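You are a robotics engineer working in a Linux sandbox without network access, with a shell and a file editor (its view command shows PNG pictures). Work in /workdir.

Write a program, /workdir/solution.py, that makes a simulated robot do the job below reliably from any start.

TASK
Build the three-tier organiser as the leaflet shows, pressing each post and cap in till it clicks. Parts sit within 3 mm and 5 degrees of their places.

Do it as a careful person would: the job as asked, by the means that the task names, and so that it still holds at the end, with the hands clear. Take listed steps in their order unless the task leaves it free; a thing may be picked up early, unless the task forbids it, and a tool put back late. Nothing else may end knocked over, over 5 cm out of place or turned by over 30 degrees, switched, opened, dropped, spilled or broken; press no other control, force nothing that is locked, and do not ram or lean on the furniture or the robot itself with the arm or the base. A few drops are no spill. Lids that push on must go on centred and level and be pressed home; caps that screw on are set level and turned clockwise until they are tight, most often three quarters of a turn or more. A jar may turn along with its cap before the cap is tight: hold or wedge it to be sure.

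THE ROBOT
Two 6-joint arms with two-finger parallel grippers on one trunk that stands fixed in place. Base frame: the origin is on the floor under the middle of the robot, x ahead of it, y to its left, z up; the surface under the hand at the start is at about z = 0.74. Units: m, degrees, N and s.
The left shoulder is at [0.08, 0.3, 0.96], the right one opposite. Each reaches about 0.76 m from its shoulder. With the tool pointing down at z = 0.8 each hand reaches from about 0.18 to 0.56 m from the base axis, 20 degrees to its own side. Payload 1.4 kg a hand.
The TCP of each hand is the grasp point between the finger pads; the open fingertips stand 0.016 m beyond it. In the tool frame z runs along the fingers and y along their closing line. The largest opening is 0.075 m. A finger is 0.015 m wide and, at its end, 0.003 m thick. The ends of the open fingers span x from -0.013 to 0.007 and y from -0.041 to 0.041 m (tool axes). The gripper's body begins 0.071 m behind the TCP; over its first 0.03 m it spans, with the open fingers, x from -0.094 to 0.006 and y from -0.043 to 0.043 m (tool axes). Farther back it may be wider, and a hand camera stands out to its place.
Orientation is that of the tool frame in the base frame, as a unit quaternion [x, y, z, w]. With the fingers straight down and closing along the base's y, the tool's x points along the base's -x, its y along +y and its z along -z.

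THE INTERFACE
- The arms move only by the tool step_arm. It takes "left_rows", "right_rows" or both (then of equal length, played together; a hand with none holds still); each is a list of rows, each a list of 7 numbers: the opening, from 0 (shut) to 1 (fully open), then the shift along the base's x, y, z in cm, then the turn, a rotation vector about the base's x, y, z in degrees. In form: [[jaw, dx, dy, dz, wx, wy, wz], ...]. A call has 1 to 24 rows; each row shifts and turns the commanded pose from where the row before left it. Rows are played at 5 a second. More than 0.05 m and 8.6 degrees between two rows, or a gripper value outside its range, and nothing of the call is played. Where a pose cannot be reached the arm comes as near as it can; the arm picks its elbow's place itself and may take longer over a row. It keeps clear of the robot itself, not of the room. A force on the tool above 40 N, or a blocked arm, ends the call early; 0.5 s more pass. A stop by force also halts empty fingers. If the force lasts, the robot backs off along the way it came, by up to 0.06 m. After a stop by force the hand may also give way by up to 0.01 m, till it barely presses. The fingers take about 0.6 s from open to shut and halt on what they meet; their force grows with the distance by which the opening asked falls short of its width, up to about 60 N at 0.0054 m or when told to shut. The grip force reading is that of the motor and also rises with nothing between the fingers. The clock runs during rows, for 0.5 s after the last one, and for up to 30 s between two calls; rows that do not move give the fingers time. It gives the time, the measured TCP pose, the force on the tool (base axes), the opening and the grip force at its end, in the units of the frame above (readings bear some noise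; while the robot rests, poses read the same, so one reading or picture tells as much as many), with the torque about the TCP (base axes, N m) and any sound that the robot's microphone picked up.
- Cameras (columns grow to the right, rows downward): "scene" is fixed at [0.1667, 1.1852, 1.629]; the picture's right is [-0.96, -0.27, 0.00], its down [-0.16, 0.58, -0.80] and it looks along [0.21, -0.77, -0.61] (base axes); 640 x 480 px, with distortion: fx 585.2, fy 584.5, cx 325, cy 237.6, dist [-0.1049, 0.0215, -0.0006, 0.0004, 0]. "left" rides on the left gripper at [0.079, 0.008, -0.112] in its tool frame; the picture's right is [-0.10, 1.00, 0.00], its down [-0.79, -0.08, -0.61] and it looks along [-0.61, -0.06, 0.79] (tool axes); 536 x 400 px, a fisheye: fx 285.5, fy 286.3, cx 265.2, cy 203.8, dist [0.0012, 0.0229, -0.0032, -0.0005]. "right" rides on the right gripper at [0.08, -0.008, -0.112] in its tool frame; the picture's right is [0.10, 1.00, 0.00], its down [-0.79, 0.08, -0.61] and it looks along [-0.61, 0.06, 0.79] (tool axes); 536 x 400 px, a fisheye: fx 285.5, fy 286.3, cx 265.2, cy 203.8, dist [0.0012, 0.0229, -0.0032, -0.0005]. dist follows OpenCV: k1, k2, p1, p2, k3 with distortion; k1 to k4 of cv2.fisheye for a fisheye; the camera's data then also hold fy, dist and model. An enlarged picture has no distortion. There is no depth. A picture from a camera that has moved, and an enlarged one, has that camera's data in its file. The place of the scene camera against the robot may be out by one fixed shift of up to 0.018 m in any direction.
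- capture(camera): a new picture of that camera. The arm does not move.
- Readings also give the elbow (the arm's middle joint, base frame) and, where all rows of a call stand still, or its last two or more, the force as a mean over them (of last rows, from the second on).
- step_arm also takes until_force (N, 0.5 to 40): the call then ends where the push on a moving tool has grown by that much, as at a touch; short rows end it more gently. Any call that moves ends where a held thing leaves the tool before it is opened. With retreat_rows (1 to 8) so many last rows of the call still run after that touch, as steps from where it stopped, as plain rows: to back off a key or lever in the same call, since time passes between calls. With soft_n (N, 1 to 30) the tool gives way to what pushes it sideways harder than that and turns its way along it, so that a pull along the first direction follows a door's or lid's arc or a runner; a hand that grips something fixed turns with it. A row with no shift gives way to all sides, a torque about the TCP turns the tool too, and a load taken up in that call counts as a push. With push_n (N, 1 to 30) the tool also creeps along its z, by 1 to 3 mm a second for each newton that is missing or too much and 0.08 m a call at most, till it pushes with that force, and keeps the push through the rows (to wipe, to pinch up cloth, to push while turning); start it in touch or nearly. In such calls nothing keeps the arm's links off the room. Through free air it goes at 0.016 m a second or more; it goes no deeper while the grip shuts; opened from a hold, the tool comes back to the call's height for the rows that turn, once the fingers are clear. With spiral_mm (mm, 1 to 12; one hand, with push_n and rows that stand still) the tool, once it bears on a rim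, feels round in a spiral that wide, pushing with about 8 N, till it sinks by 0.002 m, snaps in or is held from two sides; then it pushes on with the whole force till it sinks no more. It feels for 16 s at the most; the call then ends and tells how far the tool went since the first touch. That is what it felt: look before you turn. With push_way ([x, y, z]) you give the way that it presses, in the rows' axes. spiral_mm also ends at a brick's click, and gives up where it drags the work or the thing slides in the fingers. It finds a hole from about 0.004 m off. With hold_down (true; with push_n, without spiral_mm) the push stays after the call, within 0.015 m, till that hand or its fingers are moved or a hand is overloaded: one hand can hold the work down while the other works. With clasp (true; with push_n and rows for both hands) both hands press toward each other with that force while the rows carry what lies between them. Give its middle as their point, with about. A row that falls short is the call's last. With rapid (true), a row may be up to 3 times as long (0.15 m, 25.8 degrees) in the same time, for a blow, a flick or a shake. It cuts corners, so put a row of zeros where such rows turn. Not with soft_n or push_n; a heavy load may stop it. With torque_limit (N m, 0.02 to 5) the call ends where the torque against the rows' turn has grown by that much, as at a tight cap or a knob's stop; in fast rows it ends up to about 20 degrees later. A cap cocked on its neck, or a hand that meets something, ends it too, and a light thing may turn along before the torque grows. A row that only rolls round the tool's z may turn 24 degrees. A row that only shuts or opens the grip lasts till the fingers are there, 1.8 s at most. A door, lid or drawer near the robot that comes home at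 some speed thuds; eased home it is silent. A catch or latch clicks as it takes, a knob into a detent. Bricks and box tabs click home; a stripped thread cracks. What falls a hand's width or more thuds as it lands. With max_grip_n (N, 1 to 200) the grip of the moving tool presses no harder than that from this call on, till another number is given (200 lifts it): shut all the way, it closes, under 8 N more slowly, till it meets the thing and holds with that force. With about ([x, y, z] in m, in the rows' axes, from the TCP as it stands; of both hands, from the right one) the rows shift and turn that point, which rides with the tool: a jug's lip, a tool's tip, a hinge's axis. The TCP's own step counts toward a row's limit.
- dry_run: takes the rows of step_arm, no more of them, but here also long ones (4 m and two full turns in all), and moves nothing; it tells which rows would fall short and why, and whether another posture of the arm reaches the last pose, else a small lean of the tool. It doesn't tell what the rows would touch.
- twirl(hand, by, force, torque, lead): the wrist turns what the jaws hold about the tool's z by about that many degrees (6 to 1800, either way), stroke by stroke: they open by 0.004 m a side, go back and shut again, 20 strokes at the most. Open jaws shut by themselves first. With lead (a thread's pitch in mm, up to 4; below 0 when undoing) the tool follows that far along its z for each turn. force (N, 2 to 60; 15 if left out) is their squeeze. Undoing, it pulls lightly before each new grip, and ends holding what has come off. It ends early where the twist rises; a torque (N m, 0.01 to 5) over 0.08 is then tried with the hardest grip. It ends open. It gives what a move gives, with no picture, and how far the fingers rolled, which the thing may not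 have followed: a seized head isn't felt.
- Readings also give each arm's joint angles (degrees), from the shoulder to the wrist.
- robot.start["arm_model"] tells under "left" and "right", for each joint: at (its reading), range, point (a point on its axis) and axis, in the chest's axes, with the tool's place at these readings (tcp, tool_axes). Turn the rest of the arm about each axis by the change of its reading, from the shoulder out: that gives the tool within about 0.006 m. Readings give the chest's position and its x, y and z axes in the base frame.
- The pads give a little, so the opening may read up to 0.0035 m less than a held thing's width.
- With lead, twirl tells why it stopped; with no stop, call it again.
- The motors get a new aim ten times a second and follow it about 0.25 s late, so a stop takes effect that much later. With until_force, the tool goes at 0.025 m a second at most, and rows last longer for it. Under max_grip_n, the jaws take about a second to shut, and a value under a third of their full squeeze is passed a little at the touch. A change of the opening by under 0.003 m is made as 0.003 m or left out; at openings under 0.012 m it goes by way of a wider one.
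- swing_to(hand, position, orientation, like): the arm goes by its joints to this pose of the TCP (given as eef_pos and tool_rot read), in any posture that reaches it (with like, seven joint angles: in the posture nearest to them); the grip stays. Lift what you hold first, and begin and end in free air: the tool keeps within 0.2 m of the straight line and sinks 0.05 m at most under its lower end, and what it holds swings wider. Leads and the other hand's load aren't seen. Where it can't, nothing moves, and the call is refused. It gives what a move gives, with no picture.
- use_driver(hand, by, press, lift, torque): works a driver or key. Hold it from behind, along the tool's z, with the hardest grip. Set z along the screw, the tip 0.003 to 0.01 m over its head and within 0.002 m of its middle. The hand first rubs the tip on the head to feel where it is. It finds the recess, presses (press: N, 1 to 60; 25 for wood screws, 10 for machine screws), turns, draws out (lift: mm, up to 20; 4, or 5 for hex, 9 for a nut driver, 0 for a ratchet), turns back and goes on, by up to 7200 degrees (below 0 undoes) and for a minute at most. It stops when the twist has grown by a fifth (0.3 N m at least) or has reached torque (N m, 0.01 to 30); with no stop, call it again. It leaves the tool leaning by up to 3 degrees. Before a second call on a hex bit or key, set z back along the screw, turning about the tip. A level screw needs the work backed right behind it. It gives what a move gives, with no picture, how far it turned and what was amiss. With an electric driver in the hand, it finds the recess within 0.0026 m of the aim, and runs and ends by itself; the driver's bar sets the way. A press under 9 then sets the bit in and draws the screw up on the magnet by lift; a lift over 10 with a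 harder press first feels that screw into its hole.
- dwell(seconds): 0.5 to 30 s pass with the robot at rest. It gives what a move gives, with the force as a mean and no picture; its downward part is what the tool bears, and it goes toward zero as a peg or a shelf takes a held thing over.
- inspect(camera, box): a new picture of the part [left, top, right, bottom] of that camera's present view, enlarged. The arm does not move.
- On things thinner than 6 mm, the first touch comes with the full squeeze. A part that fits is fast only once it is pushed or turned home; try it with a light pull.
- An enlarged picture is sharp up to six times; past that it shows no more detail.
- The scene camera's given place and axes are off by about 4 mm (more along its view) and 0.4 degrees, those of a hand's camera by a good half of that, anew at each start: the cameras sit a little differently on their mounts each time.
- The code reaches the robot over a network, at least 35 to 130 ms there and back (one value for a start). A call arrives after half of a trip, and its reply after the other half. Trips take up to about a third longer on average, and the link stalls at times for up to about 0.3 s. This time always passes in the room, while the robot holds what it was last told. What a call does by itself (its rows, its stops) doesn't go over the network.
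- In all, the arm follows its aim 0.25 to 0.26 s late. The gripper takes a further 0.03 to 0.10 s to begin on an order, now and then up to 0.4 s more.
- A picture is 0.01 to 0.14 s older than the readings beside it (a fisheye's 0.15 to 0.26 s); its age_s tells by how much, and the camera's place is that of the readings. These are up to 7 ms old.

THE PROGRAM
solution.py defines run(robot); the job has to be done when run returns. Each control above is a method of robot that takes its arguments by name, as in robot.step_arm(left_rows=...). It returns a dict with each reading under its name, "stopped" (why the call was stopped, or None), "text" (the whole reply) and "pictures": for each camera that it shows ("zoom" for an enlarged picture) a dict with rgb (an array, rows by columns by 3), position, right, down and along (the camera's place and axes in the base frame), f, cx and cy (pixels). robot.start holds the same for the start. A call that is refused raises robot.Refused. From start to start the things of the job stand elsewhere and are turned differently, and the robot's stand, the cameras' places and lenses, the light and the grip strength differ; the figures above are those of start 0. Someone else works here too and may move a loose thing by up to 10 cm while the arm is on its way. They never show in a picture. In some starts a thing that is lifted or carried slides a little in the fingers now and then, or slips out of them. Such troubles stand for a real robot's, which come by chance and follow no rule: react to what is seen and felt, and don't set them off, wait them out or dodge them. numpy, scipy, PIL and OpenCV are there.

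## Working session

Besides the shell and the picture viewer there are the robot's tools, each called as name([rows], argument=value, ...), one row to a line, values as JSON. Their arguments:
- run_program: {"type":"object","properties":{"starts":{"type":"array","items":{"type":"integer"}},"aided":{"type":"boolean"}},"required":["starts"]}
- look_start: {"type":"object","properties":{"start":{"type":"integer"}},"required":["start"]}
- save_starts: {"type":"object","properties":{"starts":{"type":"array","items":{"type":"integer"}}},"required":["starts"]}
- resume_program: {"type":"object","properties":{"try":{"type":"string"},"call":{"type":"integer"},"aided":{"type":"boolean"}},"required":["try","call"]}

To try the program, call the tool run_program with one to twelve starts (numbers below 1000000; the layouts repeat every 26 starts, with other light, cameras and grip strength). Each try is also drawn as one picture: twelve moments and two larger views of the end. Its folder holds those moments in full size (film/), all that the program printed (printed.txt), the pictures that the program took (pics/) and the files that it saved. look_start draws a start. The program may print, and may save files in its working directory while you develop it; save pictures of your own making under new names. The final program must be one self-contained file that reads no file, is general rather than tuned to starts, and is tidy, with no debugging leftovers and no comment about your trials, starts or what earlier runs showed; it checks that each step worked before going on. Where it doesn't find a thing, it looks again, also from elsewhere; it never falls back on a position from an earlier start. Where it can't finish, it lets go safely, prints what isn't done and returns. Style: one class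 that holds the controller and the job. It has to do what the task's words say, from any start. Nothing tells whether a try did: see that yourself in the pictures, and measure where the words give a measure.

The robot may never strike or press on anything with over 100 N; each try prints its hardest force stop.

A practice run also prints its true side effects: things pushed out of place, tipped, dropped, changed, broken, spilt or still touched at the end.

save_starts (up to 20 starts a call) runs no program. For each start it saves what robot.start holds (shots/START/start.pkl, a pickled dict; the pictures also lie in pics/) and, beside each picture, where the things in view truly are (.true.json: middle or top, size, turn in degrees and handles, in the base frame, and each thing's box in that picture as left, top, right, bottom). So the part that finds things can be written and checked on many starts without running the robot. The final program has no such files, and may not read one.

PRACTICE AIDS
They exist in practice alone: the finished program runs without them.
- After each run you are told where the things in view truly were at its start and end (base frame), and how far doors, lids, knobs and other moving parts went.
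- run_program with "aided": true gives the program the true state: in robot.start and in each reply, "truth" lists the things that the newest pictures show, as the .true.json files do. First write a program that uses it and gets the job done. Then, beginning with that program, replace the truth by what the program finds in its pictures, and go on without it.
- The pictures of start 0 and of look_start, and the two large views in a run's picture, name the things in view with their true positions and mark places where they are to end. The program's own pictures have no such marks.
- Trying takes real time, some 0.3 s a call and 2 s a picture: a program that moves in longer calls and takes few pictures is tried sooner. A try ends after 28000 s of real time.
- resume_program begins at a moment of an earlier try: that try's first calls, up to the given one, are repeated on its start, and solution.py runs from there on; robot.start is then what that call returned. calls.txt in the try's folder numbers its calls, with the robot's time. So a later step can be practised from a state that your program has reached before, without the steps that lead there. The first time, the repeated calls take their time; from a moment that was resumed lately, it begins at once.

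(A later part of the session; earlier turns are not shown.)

View /workdir/runs/021_start1/film.png

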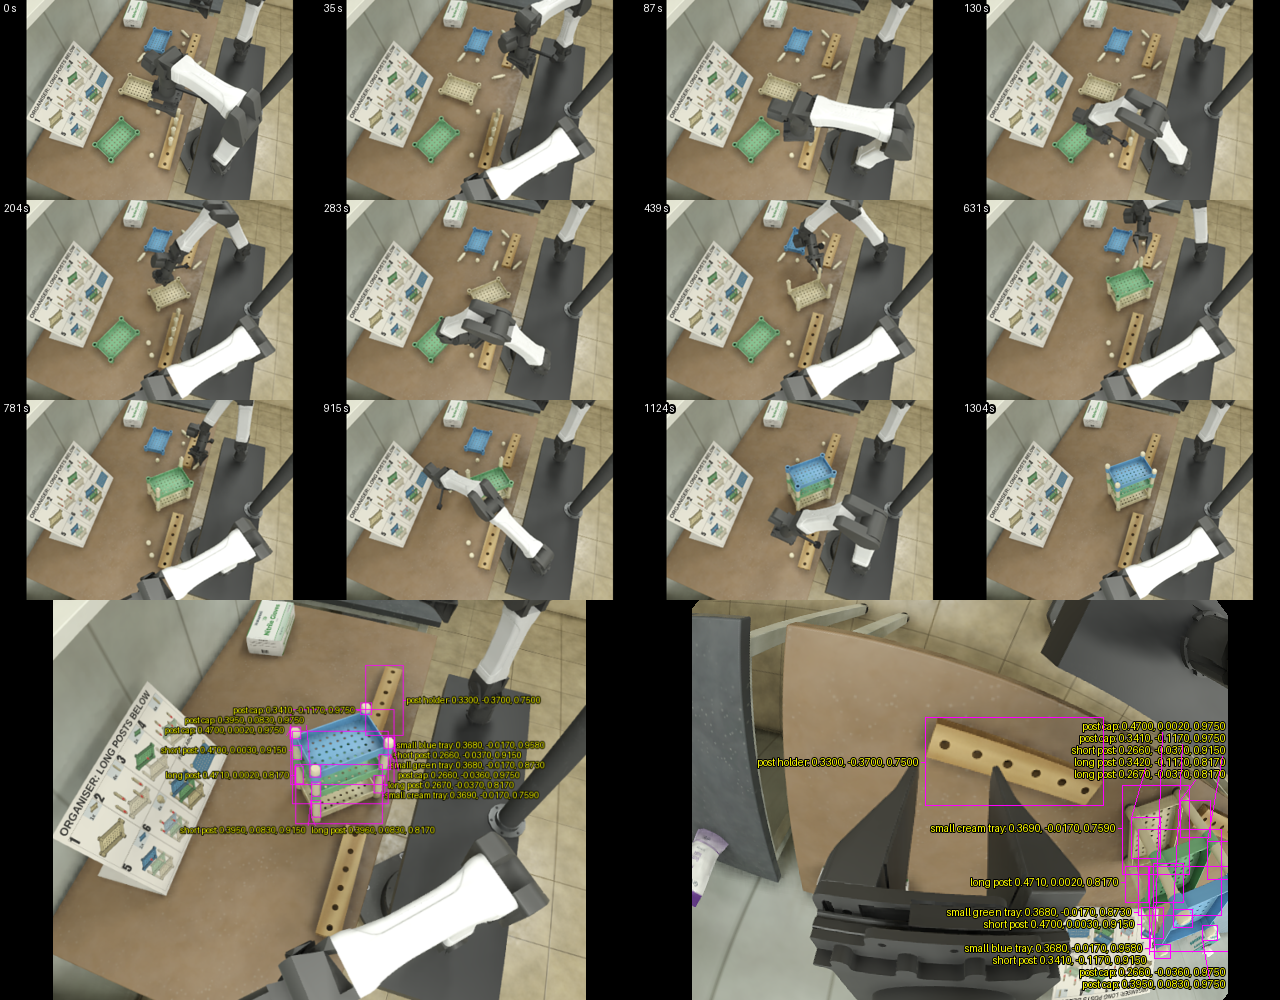

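```bash
cd /workdir && ls && wc -l src/*.py
```

```text
_all.py
build.py
dev.py
devtail.py
fr.py
fr2.py
fr3.py
fr4.py
fr5.py
fr6.py
mont.py
notes.txt
nt.sh
old
pics
plot.py
resume.txt
runs
shots
solution.py
src
start0
t1.py
t10.py
t11.py
t12.py
t13.py
t2.py
t3.py
t4.py
t5.py
t6.py
t7.py
t8.py
t9.py
truth.py
x
zooms.pkl
   189 src/a_base.py
   279 src/b_shapes.py
   157 src/c_vision.py
   103 src/d_calib.py
   172 src/e_world.py
    81 src/ee_grasps.py
   209 src/f_control.py
   305 src/g_see.py
    84 src/h_move.py
   158 src/i_plan.py
   125 src/j_handle.py
   230 src/k_build.py
  2092 total
```

```bash
cd /workdir && cat src/j_handle.py src/k_build.py
```

```text
    # ------------------------------------------------------------ taking and setting down

    def close_look(self, hand, shape, pose, margin):
        low, high = shape.bounds()
        return self.zoom(hand, apply(pose, np.stack(np.meshgrid(*zip(low, high)), -1).reshape(-1, 3)), margin)

    def relocate(self, hand, part, reach):
        """Measures a loose part anew from where the hand is, and tries whether it lies the other way round."""
        if part.kind in TRAYS:
            return self.sight_tray(hand, [self.capture(hand)], part, reach) is not None
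        view, camera = self.close_look(hand, part.shape, part.pose, reach + 0.004), self.camera(hand)
        if view is None:
            return False
        guesses = [part.pose]
        if reach > 0.007 and not self.in_holder(part):
            guesses.append(part.pose @ frame(spin(Y, 180), LENGTH[part.kind] * Z))
        fits = [Fit([view], part.shape, inverse(camera) @ guess, resting_prior(guess, reach, 10, 0.003, 1.5),
                    reach, TINTS["cream"], self.in_the_way(hand, part)) for guess in guesses]
        fit = fits[-1] if fits[-1].score > fits[0].score + 0.08 else fits[0]
        note("relocate", part.kind, [round(f.score, 2) for f in fits], round(fit.count), ((camera @ fit.pose) - part.pose)[:3, 3] * 1000)
        if fit.score < 0.48 or fit.count < 18:
            return False
        part.pose = camera @ fit.pose
        return True

    def confirm(self, hand, part, reach):
        """Makes sure that a loose part is where it is thought to be; if not, it has to be searched for."""
        if not self.relocate(hand, part, reach):
            if part is self.base:
                self.doubt_base()
            else:
                self.forget(part)
            raise Trouble(f"the {NAMES[part.kind]} is not where it was")

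    def doubt_base(self):
        self.base.doubtful = True
        self.last_seen.append(self.base.middle)

    def holds(self, hand):
        return self.reading[hand + "_opening"] > 0.45 * self.grip[hand].width

    def inspect_load(self, hand, reach=0.006):
        """Measures how the held part sits in the fingers; tells whether it could be made out."""
        part, mount = self.held[hand], self.calibration.camera_in_tool(hand)
        if not self.holds(hand):
            raise Trouble(f"the {NAMES[part.kind]} has left the fingers")
        view = self.close_look(hand, part.shape, self.tool(hand) @ part.pose, reach + 0.004)
        others, best = self.in_the_way(hand, part), None
        for shift, degrees in SLIDES:
            guess = frame(spin(Y, degrees), shift) @ part.pose
            prior = held_prior(guess, [0.004, 0.001, 0.004], [1.5, 6.0, 1.5])
            fit = (fit_tray([view], part.kind, inverse(mount) @ guess, prior, reach, others) if part.kind in TRAYS
                   else Fit([view], part.shape, inverse(mount) @ guess, prior, reach, TINTS["cream"], others))
            best = fit if best is None or fit.score > best.score + 0.03 else best
            if best.score > 0.55:
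                break
        note("load", part.kind, round(best.score, 2), round(best.count), (mount @ best.pose @ inverse(part.pose))[:3, 3] * 1000, np.degrees(turn_of(mount @ best.pose @ inverse(part.pose))))
        if best.score > 0.4:
            part.pose = mount @ best.pose
        return best.score > 0.4

    def pick(self, move):
        hand, part, grasp = move.hand, move.part, move.grasp
        self.park(OTHER[hand])
        self.set_opening(hand, grasp.opening)
        relative = inverse(part.pose) @ move.pick
        self.approach(hand, shifted(move.pick, HOVER * Z))
        for height, reach in ((0.038, 0.01), (0.024, 0.005)):
            self.confirm(hand, part, reach)
            goal = part.pose @ relative
            distance, angle = apart(goal, move.pick)
            if distance > 0.016 or angle > 12:
                raise Trouble(f"the {NAMES[part.kind]} has moved")
            self.settle(hand, shifted(goal, height * Z), across=0.0016, along=0.004)
        self.creep(hand, shifted(goal, 0.005 * Z), 0.012)
        for _ in range(3):
            self.nudge(hand, goal, np.zeros(3), touching=True)
            miss = (self.tool(hand) - goal)[:3, 3]
            if miss[2] < 0.0015:
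                break
        note("settled", miss * 1000)
        if miss[2] > 0.006 or abs(miss @ goal[:3, 1]) > 0.006:
            raise Trouble(f"the fingers did not get round the {NAMES[part.kind]}")
        seat = inverse(self.tool(hand)) @ part.pose
        width = self.set_opening(hand, 0.0)
        note("width", width, self.reading[hand + "_gripper_force"])
        if not 0.45 * grasp.width < width < grasp.width + 0.003:
            self.set_opening(hand, grasp.opening)
            raise Trouble(f"the fingers did not shut on the {NAMES[part.kind]}")
        self.things.remove(part)
        self.held[hand], self.grip[hand] = part, grasp
        slip = apply(seat, grasp.pose[:3, 3]) * [1, 0, 1]
        part.pose = shifted(inverse(grasp.pose), slip)
        self.glide(hand, shifted(self.tool(hand), HOVER * Z))
        self.inspect_load(hand)

    def release(self, hand):
        part = self.held[hand]
        part.pose = self.tool(hand) @ part.pose
        self.held[hand] = None
        self.set_opening(hand, self.grip[hand].opening)
        return part

    def withdraw(self, hand):
        self.nudge(hand, shifted(self.tool(hand), 0.008 * Z), np.zeros(3), touching=True)
        self.glide(hand, shifted(self.tool(hand), (HOVER - 0.008) * Z))

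    def lay_down(self, move):
        hand, part, target = move.hand, move.part, move.place @ inverse(move.grasp.pose)
        self.approach(hand, shifted(target @ inverse(part.pose), 0.04 * Z))
        self.inspect_load(hand)
        goal = target @ inverse(part.pose)
        self.settle(hand, shifted(goal, 0.012 * Z), across=0.003, along=0.003)
        self.glide(hand, shifted(goal, -0.002 * Z), 0.004, touching=True)
        for _ in range(2):
            if (self.tool(hand) - goal)[2, 3] > 0.001:
                self.nudge(hand, shifted(goal, -0.002 * Z), np.zeros(3), touching=True)
        self.release(hand)
        part.pose, part.setbacks = target, []
        self.things.append(part)
        if part.kind in TRAYS:
            self.calibration.place_tray(part.kind, target)
        self.withdraw(hand)
        self.confirm(hand, part, 0.01)

    # ------------------------------------------------------------ building

    def open_seats(self, kind):
        """Poses, in the cream tray's frame, that still wait for a part of this kind."""
        seats = [frame(None, spot + SEAT_HEIGHT[kind] * Z) for spot in ([0 * Z] if kind in TRAYS else SOCKETS)]
        return [seat for seat in seats if all(apart(seat, part.pose)[0] > 0.005 for part in self.built)]

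    def record(self, kind, seat):
        """Adds a part to the model of the organiser."""
        self.built.append(Thing(kind, frame(None, seat[:3, 3])))
        self.base.shape = self.base.shape.joined(SHAPES[kind], seat[:3, 3])
        self.crown = (Shape() if kind in TRAYS else self.crown).joined(SHAPES[kind], seat[:3, 3])
        self.calibration.loosen_tray("cream", 0.001, 0.4)

    def sight_base(self, hand, reach):
        return self.sight_tray(hand, [self.capture(hand)], self.base, reach) is not None

    def press(self, hand, point, clicks):
        """Presses down ever harder until the count of clicks rises; tells whether it did."""
        anchor = self.read_joints(hand)
        inward = unit((self.base.pose[:3, 3] - apply(self.tool(hand), point)) * [1, 1, 0])
        for force in PRESSES:
            if self.clicks > clicks:
                break
            self.lean_on(hand, anchor, force * (0.03 * inward - Z), point)
            status(self, hand, force)
        return self.clicks > clicks

    def ease(self, hand, point):
        """Takes the push off the tool."""
        for force in (2.0, 0.0):
            self.lean_on(hand, self.read_joints(hand), -force * Z, point)

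    def over_seat(self, hand, seat, height):
        """The tool's pose that holds its part at a height over a seat."""
        return shifted(self.base.pose @ seat, height * Z) @ inverse(self.held[hand].pose)

    def seat_error(self, hand, seat):
        """How far the held part's peg, or each of its sockets, is from its place."""
        part = self.held[hand]
        points = SOCKETS if part.kind in TRAYS else np.zeros((1, 3))
        return apply(self.tool(hand) @ part.pose, points) - apply(self.base.pose @ seat, points)

    def aim(self, hand, seat, entry, offset):
        """Holds the part just over its seat, by what the hand's camera sees of both."""
        part = self.held[hand]
        outlook = self.over_seat(hand, seat, entry + 0.026)
        if part.kind in TRAYS:
            inward = (self.base.pose - outlook)[:3, 3] @ outlook[:3, 1] * outlook[:3, 1]
            outlook = shifted(outlook, 0.07 * unit(inward * [1, 1, 0]))
        self.approach(hand, outlook)
        self.inspect_load(hand)
        before = self.base.pose
        if not self.sight_base(hand, 0.008):
            self.doubt_base()
            self.look(hand)
            if self.base.doubtful or apart(before, self.base.pose)[0] > 0.012:
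                raise Trouble("the organiser is not where it was")
        for _ in range(3):
            self.settle(hand, shifted(self.over_seat(hand, seat, entry + 0.01), offset), part.pose[:3, 3], 0.0015)
            seen = self.inspect_load(hand, 0.003)
            if part.kind in LENGTH:
                self.sight_base(hand, 0.004)
            if np.linalg.norm((self.seat_error(hand, seat) - offset)[:, :2], axis=1).max() < 0.003:
                break
        audit(self, hand, part)
        if not seen:
            raise Trouble(f"cannot make out the {NAMES[part.kind]} in the fingers")

    def lower_in(self, hand, seat, entry, offset):
        """Lowers the held part into its seat with a light push; tells whether it went in."""
        part = self.held[hand]
        point = part.pose[:3, 3]
        self.settle(hand, shifted(self.over_seat(hand, seat, entry + 0.0015), offset), point, 0.001, 0.0025)
        note("entry", self.seat_error(hand, seat).mean(0) * 1000)
        self.nudge(hand, shifted(self.over_seat(hand, seat, entry - 0.006), offset), point, touching=True)
        self.glide(hand, self.over_seat(hand, seat, 0.0), 0.003, touching=True)
        self.lean_on(hand, self.calibration.solve(hand, self.over_seat(hand, seat, 0.0)[None])[0], -3.0 * Z, point)
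        if part.kind in TRAYS:
            self.inspect_load(hand, 0.004)
        note("height", self.seat_error(hand, seat)[:, 2] * 1000, self.seat_error(hand, seat).mean(0)[:2] * 1000)
        return self.seat_error(hand, seat)[:, 2].max() < 0.0045

    def insert(self, move):
        """Brings the held part over its seat, lowers it in and, unless it is a tray, presses it till it clicks."""
        hand, part = move.hand, move.part
        planned = inverse(self.base.pose) @ move.place @ inverse(move.grasp.pose)
        seat = min(self.open_seats(part.kind), key=lambda s: apart(s, planned)[0])
        seat[:3, :3] = spin(Z, 180 * round(yaw_of(planned) / 180) if part.kind in TRAYS else yaw_of(planned))
        entry = PEG if part.kind in POST_LENGTH else TOP_PEG
        for offset in AIMS:
            self.aim(hand, seat, entry, offset)
            clicks = self.clicks
            home = self.lower_in(hand, seat, entry, offset)
            if part.kind in LENGTH:
                home = (home or self.clicks > clicks) and self.press(hand, part.pose[:3, 3], clicks)
            self.ease(hand, part.pose[:3, 3])
            if home:
                self.release(hand)
                self.record(part.kind, seat)
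                self.withdraw(hand)
                return
            note("MISSED")
            self.glide(hand, shifted(self.tool(hand), 0.025 * Z), 0.005)
        raise Trouble(f"the {NAMES[part.kind]} does not go into its seat")

    # ------------------------------------------------------------ the job

    def plan_site(self):
        """The next move that clears the building site or brings the cream tray there; None once it is ready."""
        if self.site is None:
            self.site = self.choose_site()
            note("site", self.site[:2, 3], yaw_of(self.site), len(self.in_the_site(self.site)))
        moves = [move for move in map(self.plan_aside, self.in_the_site(self.site)) if move]
        move = min(moves, key=lambda m: m.cost, default=None)
        turned = abs(wrap(yaw_of(self.base.pose) - yaw_of(self.site), 180))
        if move is None and (apart(self.base.pose, self.site)[0] > 0.015 or turned > 6):
            move = self.plan(self.base, [self.site], False) or self.plan_by_stages(self.base, [self.site], False)
        if move is None:
            self.site = self.base.pose
        return move

    def plan_part(self, kind):
        """The next move towards seating a part of this kind, by way of the table if there is no good direct one."""
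        targets = [self.base.pose @ seat for seat in self.open_seats(kind)]
        move = None
        for part in self.all(kind):
            move = self.plan(part, targets, True, move.cost if move else np.inf) or move
        if move is None or move.cost > 5.0:
            direct = move
            for part in self.all(kind):
                limit = np.inf if move is None else move.cost + (move is direct)
                move = self.plan_by_stages(part, targets, True, limit) or move
        for part in self.all(kind):
            move = move or self.plan_aside(part)
        if move is None:
            raise Trouble(f"there is no way to take a {NAMES[kind]}")
        return move

    def advance(self, kind):
        """Makes one move towards seating a part of this kind."""
        if self.last_seen or kind in self.missing():
            self.search(12 if not self.all(kind) or self.base.doubtful else 5)
        if not self.all(kind) or self.base.doubtful:
            raise Trouble(f"cannot find the {NAMES['cream' if self.base.doubtful else kind]}")
        move = (None if self.built else self.plan_site()) or self.plan_part(kind)
        note("move", show(self, move))
        try:
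            self.pick(move)
            (self.insert if move.building else self.lay_down)(move)
        except Trouble:
            move.part.setbacks.append((move.hand, move.grasp))
            raise

    def free_hands(self):
        """Lifts each hand clear and sets down what it still holds."""
        for hand in HANDS:
            part = self.held[hand]
            if part and not self.holds(hand):
                self.last_seen.append(apply(self.tool(hand), part.middle))
                self.held[hand] = None
                if part is self.base:
                    self.things.append(part)
                    part.pose, part.doubtful = self.calibration.tray(part.kind), True
            if self.clearance(hand, self.joints(hand), self.opening[hand], self.held[hand])[0] < 0.015:
                self.withdraw(hand)
            if self.held[hand]:
                move = self.plan_release(hand)
                if move is None:
                    raise Trouble(f"there is no room to put the {NAMES[part.kind]} down")
                self.lay_down(move)

    def get_ready(self):
        for hand in HANDS:
            self.set_opening(hand, 0.03)
            self.find_fingers(hand)
        self.survey()
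        self.search(12)
        self.base = self.thing("cream")
        if self.base is None:
            raise Trouble("cannot find the cream tray")

    def build(self):
        if self.base is None:
            self.get_ready()
        for kind in SEAT_HEIGHT:
            attempts, troubled = 0, False
            while self.open_seats(kind):
                checkpoint(self, kind)
                done = len(self.built)
                try:
                    if troubled:
                        self.free_hands()
                    troubled = False
                    self.advance(kind)
                except Trouble as trouble:
                    note("TROUBLE", trouble)
                    troubled = True
                    if attempts >= PATIENCE:
                        raise
                attempts = 0 if len(self.built) > done else attempts + 1
                if attempts > 2 * PATIENCE:
                    raise Trouble(f"no headway with the {NAMES[kind]}")

    def finish(self):
        """Lets go of everything and moves both hands out of the way."""
        for _ in range(4):
            try:
                self.free_hands()
                for hand in HANDS:
                    self.park(hand)
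                return
            except Trouble:
                continue

    def run(self):
        try:
            self.build()
        except Trouble as trouble:
            undone = [f"{len(self.open_seats(kind))} x {NAMES[kind]}" for kind in SEAT_HEIGHT if self.open_seats(kind)]
            print(f"Stopped, since {trouble}. Not fitted: {', '.join(undone)}.")
        else:
            print("The organiser is built; all posts and caps clicked.")
        finally:
            self.finish()


def run(robot):
    Organiser(robot).run()
```

```bash
cd /workdir && cat src/a_base.py src/b_shapes.py
```

```text
"""Builds the three-tier organiser: cream tray, long posts, green tray, short posts, blue tray, caps."""
import copy
import itertools
import math
from functools import lru_cache

import cv2
import numpy as np
from scipy.spatial import cKDTree
from scipy.spatial.transform import Rotation

X, Y, Z = np.eye(3)
HANDS = ("left", "right")
SIDE = {"left": 1.0, "right": -1.0}
OTHER = {"left": "right", "right": "left"}
TABLE = 0.74


# ---------------------------------------------------------------- rigid motions

def unit(v):
    v = np.asarray(v, float)
    return v / (np.linalg.norm(v, axis=-1, keepdims=True) + 1e-12)


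def turn(vector):
    """Rotation matrix of a rotation vector in radians."""
    return cv2.Rodrigues(np.asarray(vector, float).reshape(3, 1))[0]


def turn_of(matrix):
    """Rotation vector of a rotation matrix."""
    return Rotation.from_matrix(matrix[:3, :3]).as_rotvec()


def spin(axis, degrees):
    return turn(np.asarray(axis, float) * math.radians(degrees))


def frame(rotation=None, position=(0.0, 0.0, 0.0)):
    out = np.eye(4)
    if rotation is not None:
        out[:3, :3] = rotation
    out[:3, 3] = position
    return out


def spins(axis, radians):
    """Rotation matrices (n, 3, 3) about one unit axis."""
    cross = np.cross(np.eye(3), axis)
    radians = np.asarray(radians, float)[:, None, None]
    return np.eye(3) + np.sin(radians) * cross + (1 - np.cos(radians)) * (cross @ cross)


def frames(rotations, positions):
    out = np.tile(np.eye(4), (len(rotations), 1, 1))
    out[:, :3, :3], out[:, :3, 3] = rotations, positions
    return out


def inverse(pose):
    return frame(pose[:3, :3].T, -pose[:3, :3].T @ pose[:3, 3])


def apply(pose, points):
    return np.asarray(points, float) @ pose[:3, :3].T + pose[:3, 3]


def shifted(pose, shift):
    return frame(pose[:3, :3], pose[:3, 3] + shift)


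def angle_between(a, b):
    return math.degrees(math.acos(float(np.clip(unit(a) @ unit(b), -1.0, 1.0))))


def aligning(a, b):
    """The smallest rotation that takes direction a to direction b."""
    a, b = unit(a), unit(b)
    axis = np.cross(a, b)
    if np.linalg.norm(axis) < 1e-9:
        axis = np.cross(a, X if abs(a[0]) < 0.9 else Y)
    return spin(unit(axis), angle_between(a, b))


def apart(a, b):
    """Distance and angle (degrees) between two poses."""
    return (float(np.linalg.norm(a[:3, 3] - b[:3, 3])),
            math.degrees(np.linalg.norm(turn_of(a[:3, :3] @ b[:3, :3].T))))


def blend(a, b, share):
    return frame(turn(share * turn_of(b[:3, :3] @ a[:3, :3].T)) @ a[:3, :3],
                 a[:3, 3] + share * (b[:3, 3] - a[:3, 3]))


def nudged(pose, change):
    """The pose shifted and turned along its own axes by a six-vector."""
    return pose @ frame(turn(change[3:]), change[:3])


def change_between(pose, other):
    step = inverse(pose) @ other
    return np.r_[step[:3, 3], turn_of(step)]


def yaw_of(pose):
    return math.degrees(math.atan2(pose[1, 0], pose[0, 0]))


def wrap(degrees, period=360.0):
    return (degrees + period / 2) % period - period / 2


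# ---------------------------------------------------------------- arm kinematics
# Joint vectors have six angles in degrees, without the model's idle third joint.

UPPER_ARM, FOREARM, FOREARM_BEND = 0.264, math.hypot(0.245, 0.06), math.atan2(0.06, 0.245)
WRIST_LINK = 0.074
WRIST_IN_TOOL = np.array([-0.044, 0.0, -0.1663])
LOW = np.array([-148.0, -88.0, 24.0, -88.0, 10.0, -118.0])
HIGH = np.array([173.0, 118.0, 155.0, 88.0, 170.0, 118.0])
STIFFNESS = np.array([80.0, 80.0, 80.0, 10.0, 10.0, 10.0])
DEAD_BAND = np.array([0.25, 0.85, 0.38, 0.38, 0.36, 0.34])
JOINT_LEVERS = np.radians([0.45, 0.4, 0.35, 0.25, 0.2, 0.12])


def arm_base(hand):
    return np.array([0.06, 0.3 * SIDE[hand], 0.96])


def arm_chain(hand, q):
    """Tool poses (n, 4, 4), and the places and axes of the six joints (n, 6, 3), for joint vectors."""
    q = np.radians(np.asarray(q, float).reshape(-1, 6))
    s = SIDE[hand]
    rot, place = np.eye(3), arm_base(hand)
    places, axes = [], []
    for axis, angle, link in ((-s * Z, q[:, 0], (0.02, 0, 0)), (Y, q[:, 1], (0, 0, UPPER_ARM)),
                              (Y, q[:, 2] - math.pi / 2, (0.245, 0, 0.06)),
                              (Y, q[:, 3] - math.pi / 2, (0, 0, -WRIST_LINK)),
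                              (s * X, q[:, 4] - math.pi / 2, (0, 0, 0)),
                              (s * Z, q[:, 5], WRIST_IN_TOOL * [1, -1, 1])):
        rot = rot @ spins(axis, angle)
        places.append(np.broadcast_to(place, (len(q), 3)))
        axes.append(rot @ axis)
        place = place + rot @ link
    return frames(rot * [-1, 1, -1], place), np.stack(places, 1), np.stack(axes, 1)


def arm_solve(hand, poses):
    """Elbow-up joint vectors (n, 6) for tool poses; beyond its reach the arm comes out stretched."""
    poses = np.asarray(poses).reshape(-1, 4, 4)
    s = SIDE[hand]
    rot = poses[:, :3, :3]
    w = poses[:, :3, 3] + rot @ WRIST_IN_TOOL - arm_base(hand)
    heading = np.arctan2(w[:, 1], w[:, 0])
    out = np.stack([np.cos(heading), np.sin(heading), 0 * heading], 1)
    z = rot[:, :, 2]
    roll = np.arcsin(np.clip((z * np.cross(Z, out)).sum(1), -1, 1))
    lean = np.arctan2((z * out).sum(1), -z[:, 2])
    axis = out * np.cos(lean)[:, None] + Z * np.sin(lean)[:, None]
    twist = np.arctan2(-(rot[:, :, 1] * axis).sum(1), -(rot[:, :, 0] * axis).sum(1))
    r = np.hypot(w[:, 0], w[:, 1]) - 0.02 - WRIST_LINK * np.sin(lean)
    h = w[:, 2] + WRIST_LINK * np.cos(lean)
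    bend = np.arccos(np.clip((r * r + h * h - UPPER_ARM ** 2 - FOREARM ** 2) / (2 * UPPER_ARM * FOREARM), -1, 1))
    q2 = np.arctan2(r, h) - np.arctan2(FOREARM * np.sin(bend), UPPER_ARM + FOREARM * np.cos(bend))
    q3 = bend + FOREARM_BEND
    return np.degrees(np.stack([-s * heading, q2, q3, math.pi - lean - q2 - q3, math.pi / 2 + s * roll,
                                s * twist], 1))


def joint_room(q):
    """Degrees from the nearest joint limit; an almost stretched elbow counts as a limit."""
    return np.minimum(q - LOW, HIGH - q).min(-1)


def arm_slope(hand, q, point=(0.0, 0.0, 0.0)):
    """Where a point of the tool is, and how it shifts and turns for a degree of each joint (6, 6)."""
    poses, places, axes = arm_chain(hand, q)
    place = apply(poses[0], point)
    return place, np.radians(np.vstack([np.cross(axes[0], place - places[0]).T, axes[0].T]))


def wind_up(hand, q, force, point=(0.0, 0.0, 0.0)):
    """Degrees by which the commands must lead the joints for a point of the tool to exert a force."""
    poses, places, axes = arm_chain(hand, q)
    lever = (poses[:, :3, :3] @ point + poses[:, :3, 3])[:, None] - places
    angles = np.degrees(np.cross(axes, lever) @ force / STIFFNESS)
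    return angles + DEAD_BAND * np.tanh(angles / DEAD_BAND / 2)


# ---------------------------------------------------------------- shapes of the parts

PEG, PEG_RADIUS, BODY_RADIUS, KNOB_RADIUS = 0.014, 0.006, 0.0095, 0.0114
TOP_PEG, COLLAR = 0.012, 0.004
POST_LENGTH = {"long": 0.106, "short": 0.081}
CAP_PEG, CAP_LENGTH = 0.012, 0.027
TRAY_HEIGHT, WALL_HEIGHT, WALL, FLOOR, FOOT = 0.030, 0.0255, 0.003, 0.0028, 0.008
SOCKETS = np.array([[0.087, 0.0544, 0], [-0.087, 0.0544, 0], [-0.087, -0.0544, 0], [0.087, -0.0544, 0]])
GRID = (0.01781, 0.01781)
WALLS = (0.087, 0.0544)
BORE, MOUTH, MOUTH_DEPTH, PERFORATION = 0.0062, 0.008, 0.002, 0.0027
HOLDER_SIZE, HOLDER_HOLE, HOLDER_PITCH = np.array([0.28, 0.056, 0.021]), 0.0069, 0.048
HOLDER_HOLES = np.array([[HOLDER_PITCH * (i - 2.5), 0.0, HOLDER_SIZE[2]] for i in range(6)])


class Shape:
    """A rigid thing made of upright cylinders and boxes, with the edges that a camera sees on it.

    A crease is a sample of an edge between two faces: point, tangent, the two faces' normals, weight.
    A flank is a cone's side, whose outline depends on the viewpoint: x, y, z0, r0, z1, r1.
    """

    def __init__(self):
        self.cylinders, self.boxes = np.zeros((0, 5)), np.zeros((0, 6))
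        self.creases, self.flanks = np.zeros((0, 13)), np.zeros((0, 6))

    def add_creases(self, points, tangents, first, second, weight):
        columns = [np.broadcast_to(v, points.shape) for v in (points, tangents, first, second)]
        self.creases = np.vstack([self.creases, np.column_stack(columns + [np.full(len(points), weight)])])

    def add_ring(self, centre, radius, first, second, count, weight=1.0):
        """A circular edge; its faces' normals are given as (outward, upward)."""
        a = (np.arange(count) + 0.5) * 2 * math.pi / count
        out = np.column_stack([np.cos(a), np.sin(a), 0 * a])
        self.add_creases(centre + radius * out, np.cross(Z, out), first[0] * out + first[1] * Z,
                         second[0] * out + second[1] * Z, weight)

    def add_line(self, a, b, first, second, weight=1.0):
        a, b = np.asarray(a, float), np.asarray(b, float)
        share = np.linspace(0.03, 0.97, max(3, int(np.linalg.norm(b - a) / 0.004)))[:, None]
        self.add_creases(a + share * (b - a), unit(b - a), first, second, weight)

    def add_turned(self, profile, centre=(0.0, 0.0, 0.0), count=32):
        """A solid of revolution; the profile lists (z, radius) from below, from the axis to the axis."""
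        centre = np.asarray(centre, float)
        normals = [unit([b[0] - a[0], a[1] - b[1]]) for a, b in zip(profile, profile[1:])]
        for (z, r), before, after in zip(profile[1:], normals, normals[1:]):
            convex = before[0] * after[1] - before[1] * after[0] > 0
            self.add_ring(centre + z * Z, r, before, after, count if r > 0.007 else count * 2 // 3,
                          1.0 if convex else 0.3)
        for (z0, r0), (z1, r1) in zip(profile, profile[1:]):
            if z1 > z0:
                z0, z1 = z0 + centre[2], z1 + centre[2]
                self.flanks = np.vstack([self.flanks, [*centre[:2], z0, r0, z1, r1]])
                self.cylinders = np.vstack([self.cylinders, [*centre[:2], z0, z1, min(r0, r1)]])

    def add_box(self, low, high):
        self.boxes = np.vstack([self.boxes, np.r_[low, high]])

    def joined(self, other, shift):
        out = Shape()
        x, y, z = shift
        out.cylinders = np.vstack([self.cylinders, other.cylinders + [x, y, z, z, 0]])
        out.boxes = np.vstack([self.boxes, other.boxes + [x, y, z, x, y, z]])
        out.flanks = np.vstack([self.flanks, other.flanks + [x, y, z, 0, z, 0]])
        out.creases = np.vstack([self.creases, other.creases + np.r_[x, y, z, np.zeros(10)]])
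        return out

    def bounds(self):
        x, y, z0, z1, r = self.cylinders.T
        corners = np.vstack([self.boxes.reshape(-1, 3), np.column_stack([x - r, y - r, z0]),
                             np.column_stack([x + r, y + r, z1])])
        return corners.min(0), corners.max(0)

    def hides(self, eye, points, grow=-0.0003):
        """Which lines of sight from the eye to the points pass through the solid."""
        ray = points - eye
        ray = np.where(np.abs(ray) < 1e-9, 1e-9, ray)[:, None, :]
        hidden = np.zeros(len(points), bool)
        if len(self.boxes):
            a, b = (self.boxes[:, :3] - grow - eye) / ray, (self.boxes[:, 3:] + grow - eye) / ray
            enter, leave = np.minimum(a, b).max(2), np.maximum(a, b).min(2)
            hidden |= (np.maximum(enter, 0) < np.minimum(leave, 1)).any(1)
        if len(self.cylinders):
            c = self.cylinders
            off = eye[:2] - c[:, :2]
            square, mixed = (ray[..., :2] ** 2).sum(2), (ray[..., :2] * off).sum(2)
            root = np.sqrt(np.maximum(mixed ** 2 - square * ((off ** 2).sum(1) - (c[:, 4] + grow) ** 2), 0))
            a, b = (c[:, 2] - grow - eye[2]) / ray[..., 2], (c[:, 3] + grow - eye[2]) / ray[..., 2]
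            enter = np.maximum((-mixed - root) / square, np.minimum(a, b))
            leave = np.minimum((-mixed + root) / square, np.maximum(a, b))
            hidden |= (np.maximum(enter, 0) < np.minimum(leave, 1)).any(1)
        return hidden

    def edges(self, eye):
        """Visible edge samples: points, tangents, outward directions (zero on inner edges), weights."""
        c = self.creases
        sight = unit(eye - c[:, :3])
        first, second = (c[:, 6:9] * sight).sum(1), (c[:, 9:12] * sight).sum(1)
        outline = first * second < 0
        outward = (c[:, 6:9] + c[:, 9:12]) * outline[:, None]
        seen = np.maximum(first, second) > 0.05
        rows = [np.column_stack([c[:, :6], outward, c[:, 12] * np.where(outline, 1.0, 0.4)])[seen]]
        for x, y, z0, r0, z1, r1 in self.flanks:
            off = eye - [x, y, z0]
            cosine = (r0 + off[2] * (r1 - r0) / (z1 - z0)) / (math.hypot(off[0], off[1]) + 1e-9)
            if abs(cosine) < 0.98:
                count = max(1, int((z1 - z0) / 0.0015))
                share = ((np.arange(count) + 0.5) / count)[:, None]
                for sign in (-1, 1):
                    angle = math.atan2(off[1], off[0]) + sign * math.acos(cosine)
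                    out = np.array([math.cos(angle), math.sin(angle), 0])
                    a, b = [x, y, z0] + r0 * out, [x, y, z1] + r1 * out
                    rows.append(np.column_stack([a + share * (b - a),
                                                 np.tile(np.r_[unit(b - a), out, 1.0], (count, 1))]))
        rows = np.vstack(rows)
        rows = rows[~self.hides(eye, rows[:, :3])]
        return rows[:, :3], rows[:, 3:6], rows[:, 6:9], rows[:, 9]

    def gap(self, points):
        """Signed distance of points from the solid."""
        p = points[:, None, :]
        best = np.full(len(points), 1.0)
        if len(self.boxes):
            d = np.maximum(self.boxes[:, :3] - p, p - self.boxes[:, 3:])
            best = np.minimum(best, (np.linalg.norm(np.maximum(d, 0), axis=2) + np.minimum(d.max(2), 0)).min(1))
        if len(self.cylinders):
            c = self.cylinders
            radial = np.hypot(p[..., 0] - c[:, 0], p[..., 1] - c[:, 1]) - c[:, 4]
            axial = np.maximum(c[:, 2] - p[..., 2], p[..., 2] - c[:, 3])
            d = np.hypot(np.maximum(radial, 0), np.maximum(axial, 0)) + np.minimum(np.maximum(radial, axial), 0)
            best = np.minimum(best, d.min(1))
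        return best


def post_shape(length):
    """A post, with its origin at the tip of its lower peg."""
    seat = length - TOP_PEG
    shape = Shape()
    shape.add_turned([(0, 0), (0, 0.0045), (0.002, PEG_RADIUS), (PEG, PEG_RADIUS), (PEG, BODY_RADIUS),
                      (seat - COLLAR, BODY_RADIUS), (seat - COLLAR, 0.0108), (seat, 0.0108), (seat, PEG_RADIUS),
                      (length - 0.003, PEG_RADIUS), (length, 0.0038), (length, 0)])
    return shape


def cap_shape():
    """A cap, with its origin at the tip of its peg."""
    shape = Shape()
    shape.add_turned([(0, 0), (0, 0.0045), (0.002, PEG_RADIUS), (CAP_PEG, PEG_RADIUS), (CAP_PEG, KNOB_RADIUS),
                      (0.022, KNOB_RADIUS), (CAP_LENGTH, 0.0085), (CAP_LENGTH, 0)])
    return shape


def tray_shape(feet):
    """A tray, with its origin in the middle of its underside."""
    shape = Shape()
    for socket in SOCKETS:
        shape.add_turned([(0, 0), (0, KNOB_RADIUS), (TRAY_HEIGHT, KNOB_RADIUS), (TRAY_HEIGHT, 0)], socket)
        shape.cylinders[-1, 3] -= MOUTH_DEPTH
        shape.add_ring(socket + TRAY_HEIGHT * Z, MOUTH, (0, 1), (-0.7, 0.7), 24, 0.5)
        shape.add_ring(socket + (TRAY_HEIGHT - MOUTH_DEPTH) * Z, BORE, (-0.7, 0.7), (-1, 0), 24, 1.5)
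        if feet:
            shape.cylinders = np.vstack([shape.cylinders, [*socket[:2], -FOOT, 0, 0.0105]])
    shape.add_box([-WALLS[0], -WALLS[1], 0], [WALLS[0], WALLS[1], FLOOR])
    for out, along, reach, half in ((X, Y, WALLS[0], WALLS[1]), (Y, X, WALLS[1], WALLS[0])):
        for out in (out, -out):
            a, b = out * reach - along * (half - 0.012), out * reach + along * (half - 0.012)
            corners = np.array([a - out * WALL / 2, b + out * WALL / 2 + WALL_HEIGHT * Z])
            shape.add_box(corners.min(0), corners.max(0))
            for face, z, normal in ((out, WALL_HEIGHT, Z), (-out, WALL_HEIGHT, Z), (out, 0, -Z)):
                shift = face * WALL / 2 + z * Z
                shape.add_line(a + shift, b + shift, face, normal, 0.6)
    for i in range(-4, 5):
        for j in range(-2, 3):
            if abs(i) + abs(j) < 6:
                shape.add_ring(np.array([GRID[0] * i, GRID[1] * j, FLOOR]), PERFORATION, (0, 1), (-1, 0), 10)
    return shape


def holder_shape():
    """A post holder, with its origin in the middle of its underside."""
    shape = Shape()
    half = HOLDER_SIZE / 2
    shape.add_box([-half[0], -half[1], 0], [half[0], half[1], HOLDER_SIZE[2]])
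    for out, along in ((X, Y), (-X, Y), (Y, X), (-Y, X)):
        for z, normal, weight in ((HOLDER_SIZE[2], Z, 0.6), (0, -Z, 0.2)):
            middle = out * half + z * Z
            shape.add_line(middle - along * half, middle + along * half, out, normal, weight)
    for hole in HOLDER_HOLES:
        shape.add_ring(hole, HOLDER_HOLE, (0, 1), (-1, 0), 24, 1.5)
    return shape


def chest_shape():
    """The robot's chest and shoulders, in the base frame."""
    shape = Shape()
    shape.add_box([-0.15, -0.47, 0.6], [0.16, 0.47, 0.9])
    for hand in HANDS:
        shape.add_turned([(-0.1, 0), (-0.1, 0.07), (0.15, 0.07), (0.15, 0)], arm_base(hand))
    return shape


CHEST = chest_shape()
SHAPES = {"cream": tray_shape(True), "green": tray_shape(False), "blue": tray_shape(False),
          "long": post_shape(POST_LENGTH["long"]), "short": post_shape(POST_LENGTH["short"]),
          "cap": cap_shape(), "holder": holder_shape()}


# ---------------------------------------------------------------- shape of the gripper, in the tool frame

FULL_OPENING, FINGERTIP = 0.075, 0.016
GRIPPER_OUTLINE = ((0.007, FINGERTIP), (-0.005, FINGERTIP), (-0.097, -0.058), (0.098, -0.11))


def finger_section(z):
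    """A finger's far x, and how far its inner and outer face stand out from the opening, at tool z."""
    return (np.interp(z, [-0.058, -0.048, -0.033, FINGERTIP], [-0.097, -0.070, -0.048, -0.005]),
            np.interp(z, [-0.07, FINGERTIP], [0.003, 0.0]),
            np.interp(z, [-0.06, -0.012, FINGERTIP], [0.027, 0.0085, 0.003]))


@lru_cache(16)
def gripper_shape(opening):
    shape = Shape()
    shape.add_box([-0.094, -0.045, -0.092], [0.007, 0.045, -0.068])
    shape.add_box([-0.073, -0.029, -0.2], [-0.015, 0.029, -0.092])
    levels = [FINGERTIP, 0.012, 0.007, 0.001, -0.006, -0.013, -0.02, -0.027, -0.034, -0.042, -0.05, -0.058, -0.076]
    for side in (-1, 1):
        for front, back in zip(levels, levels[1:]):
            far, _, outer = finger_section(back)
            ys = sorted(side * (opening / 2 + np.array([finger_section(front)[1], outer])))
            shape.add_box([far, ys[0], back], [0.007, ys[1], front])

        def corner(x, z, face):
            return x, side * (opening / 2 + finger_section(z)[face]), z

        inward, slant = -side * Y, unit([-0.75, 0, 0.66])
        for _ in range(3):
            shape.add_line(corner(0.0065, 0.0155, 1), corner(0.0065, 0.0155, 2), X, Z, 2.0)
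        shape.add_line(corner(0.005, FINGERTIP, 1), corner(-0.004, FINGERTIP, 1), inward, Z, 2.0)
        shape.add_line(corner(-0.006, 0.0149, 1), corner(-0.045, -0.0296, 1), inward, slant)
        for front, back in ((0.014, -0.012), (-0.012, -0.045)):
            shape.add_line(corner(0.006, front, 2), corner(0.006, back, 2), X, -inward)
    return shape


@lru_cache(None)
def gripper_balls(hand, opening):
    """Balls (x, y, z, radius) that fill the gripper, the wrist and the hand's camera."""
    balls = [(x, y, -0.08, 0.013) for x in np.linspace(-0.083, -0.004, 5) for y in np.linspace(-0.034, 0.034, 4)]
    balls += [(x, 0.004 * SIDE[hand], -0.122, 0.009) for x in np.linspace(-0.005, 0.07, 7)]
    balls += [(-0.044, 0, -0.108, 0.033), (-0.044, 0, -0.138, 0.033), (-0.082, 0, -0.101, 0.015),
              (-0.044, 0, -0.168, 0.038), (0.087, 0.008 * SIDE[hand], -0.12, 0.018)]
    for z in (0.0145, 0.01, 0.005, -0.001, -0.008, -0.016, -0.025, -0.035, -0.047, -0.061):
        far, inner, outer = finger_section(z)
        r = (outer - inner) / 2
        for x in np.linspace(far + r, 0.007 - r, int((0.007 - far - 2 * r) / max(0.007, 1.4 * r)) + 2):
            balls += [(x, side * (opening / 2 + inner + r), z, r) for side in (-1, 1)]
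    return np.array(balls)


@lru_cache(None)
def part_balls(kind):
    """Balls (x, y, z, radius) that fill a part."""
    if kind == "cap":
        return np.array([(0, 0, 0.006, 0.006), (0, 0, 0.017, 0.012)])
    if kind in POST_LENGTH:
        length = POST_LENGTH[kind]
        return np.array([(0, 0, 0.006, 0.006), (0, 0, length - 0.006, 0.006)]
                        + [(0, 0, z, 0.0105) for z in np.linspace(0.022, length - 0.017, 7)])
    heights = (0.003, 0.011, 0.02) if kind == "cream" else (0.011, 0.02)
    balls = [(x, y, z, KNOB_RADIUS) for x, y, _ in SOCKETS for z in heights]
    for x in np.linspace(-WALLS[0], WALLS[0], 13):
        for y in np.linspace(-WALLS[1], WALLS[1], 8):
            rim = abs(x) == WALLS[0] or abs(y) == WALLS[1]
            balls += [(x, y, z, 0.003) for z in ((0.003, WALL_HEIGHT - 0.003) if rim else (0.003,))]
    return np.array(balls)
```

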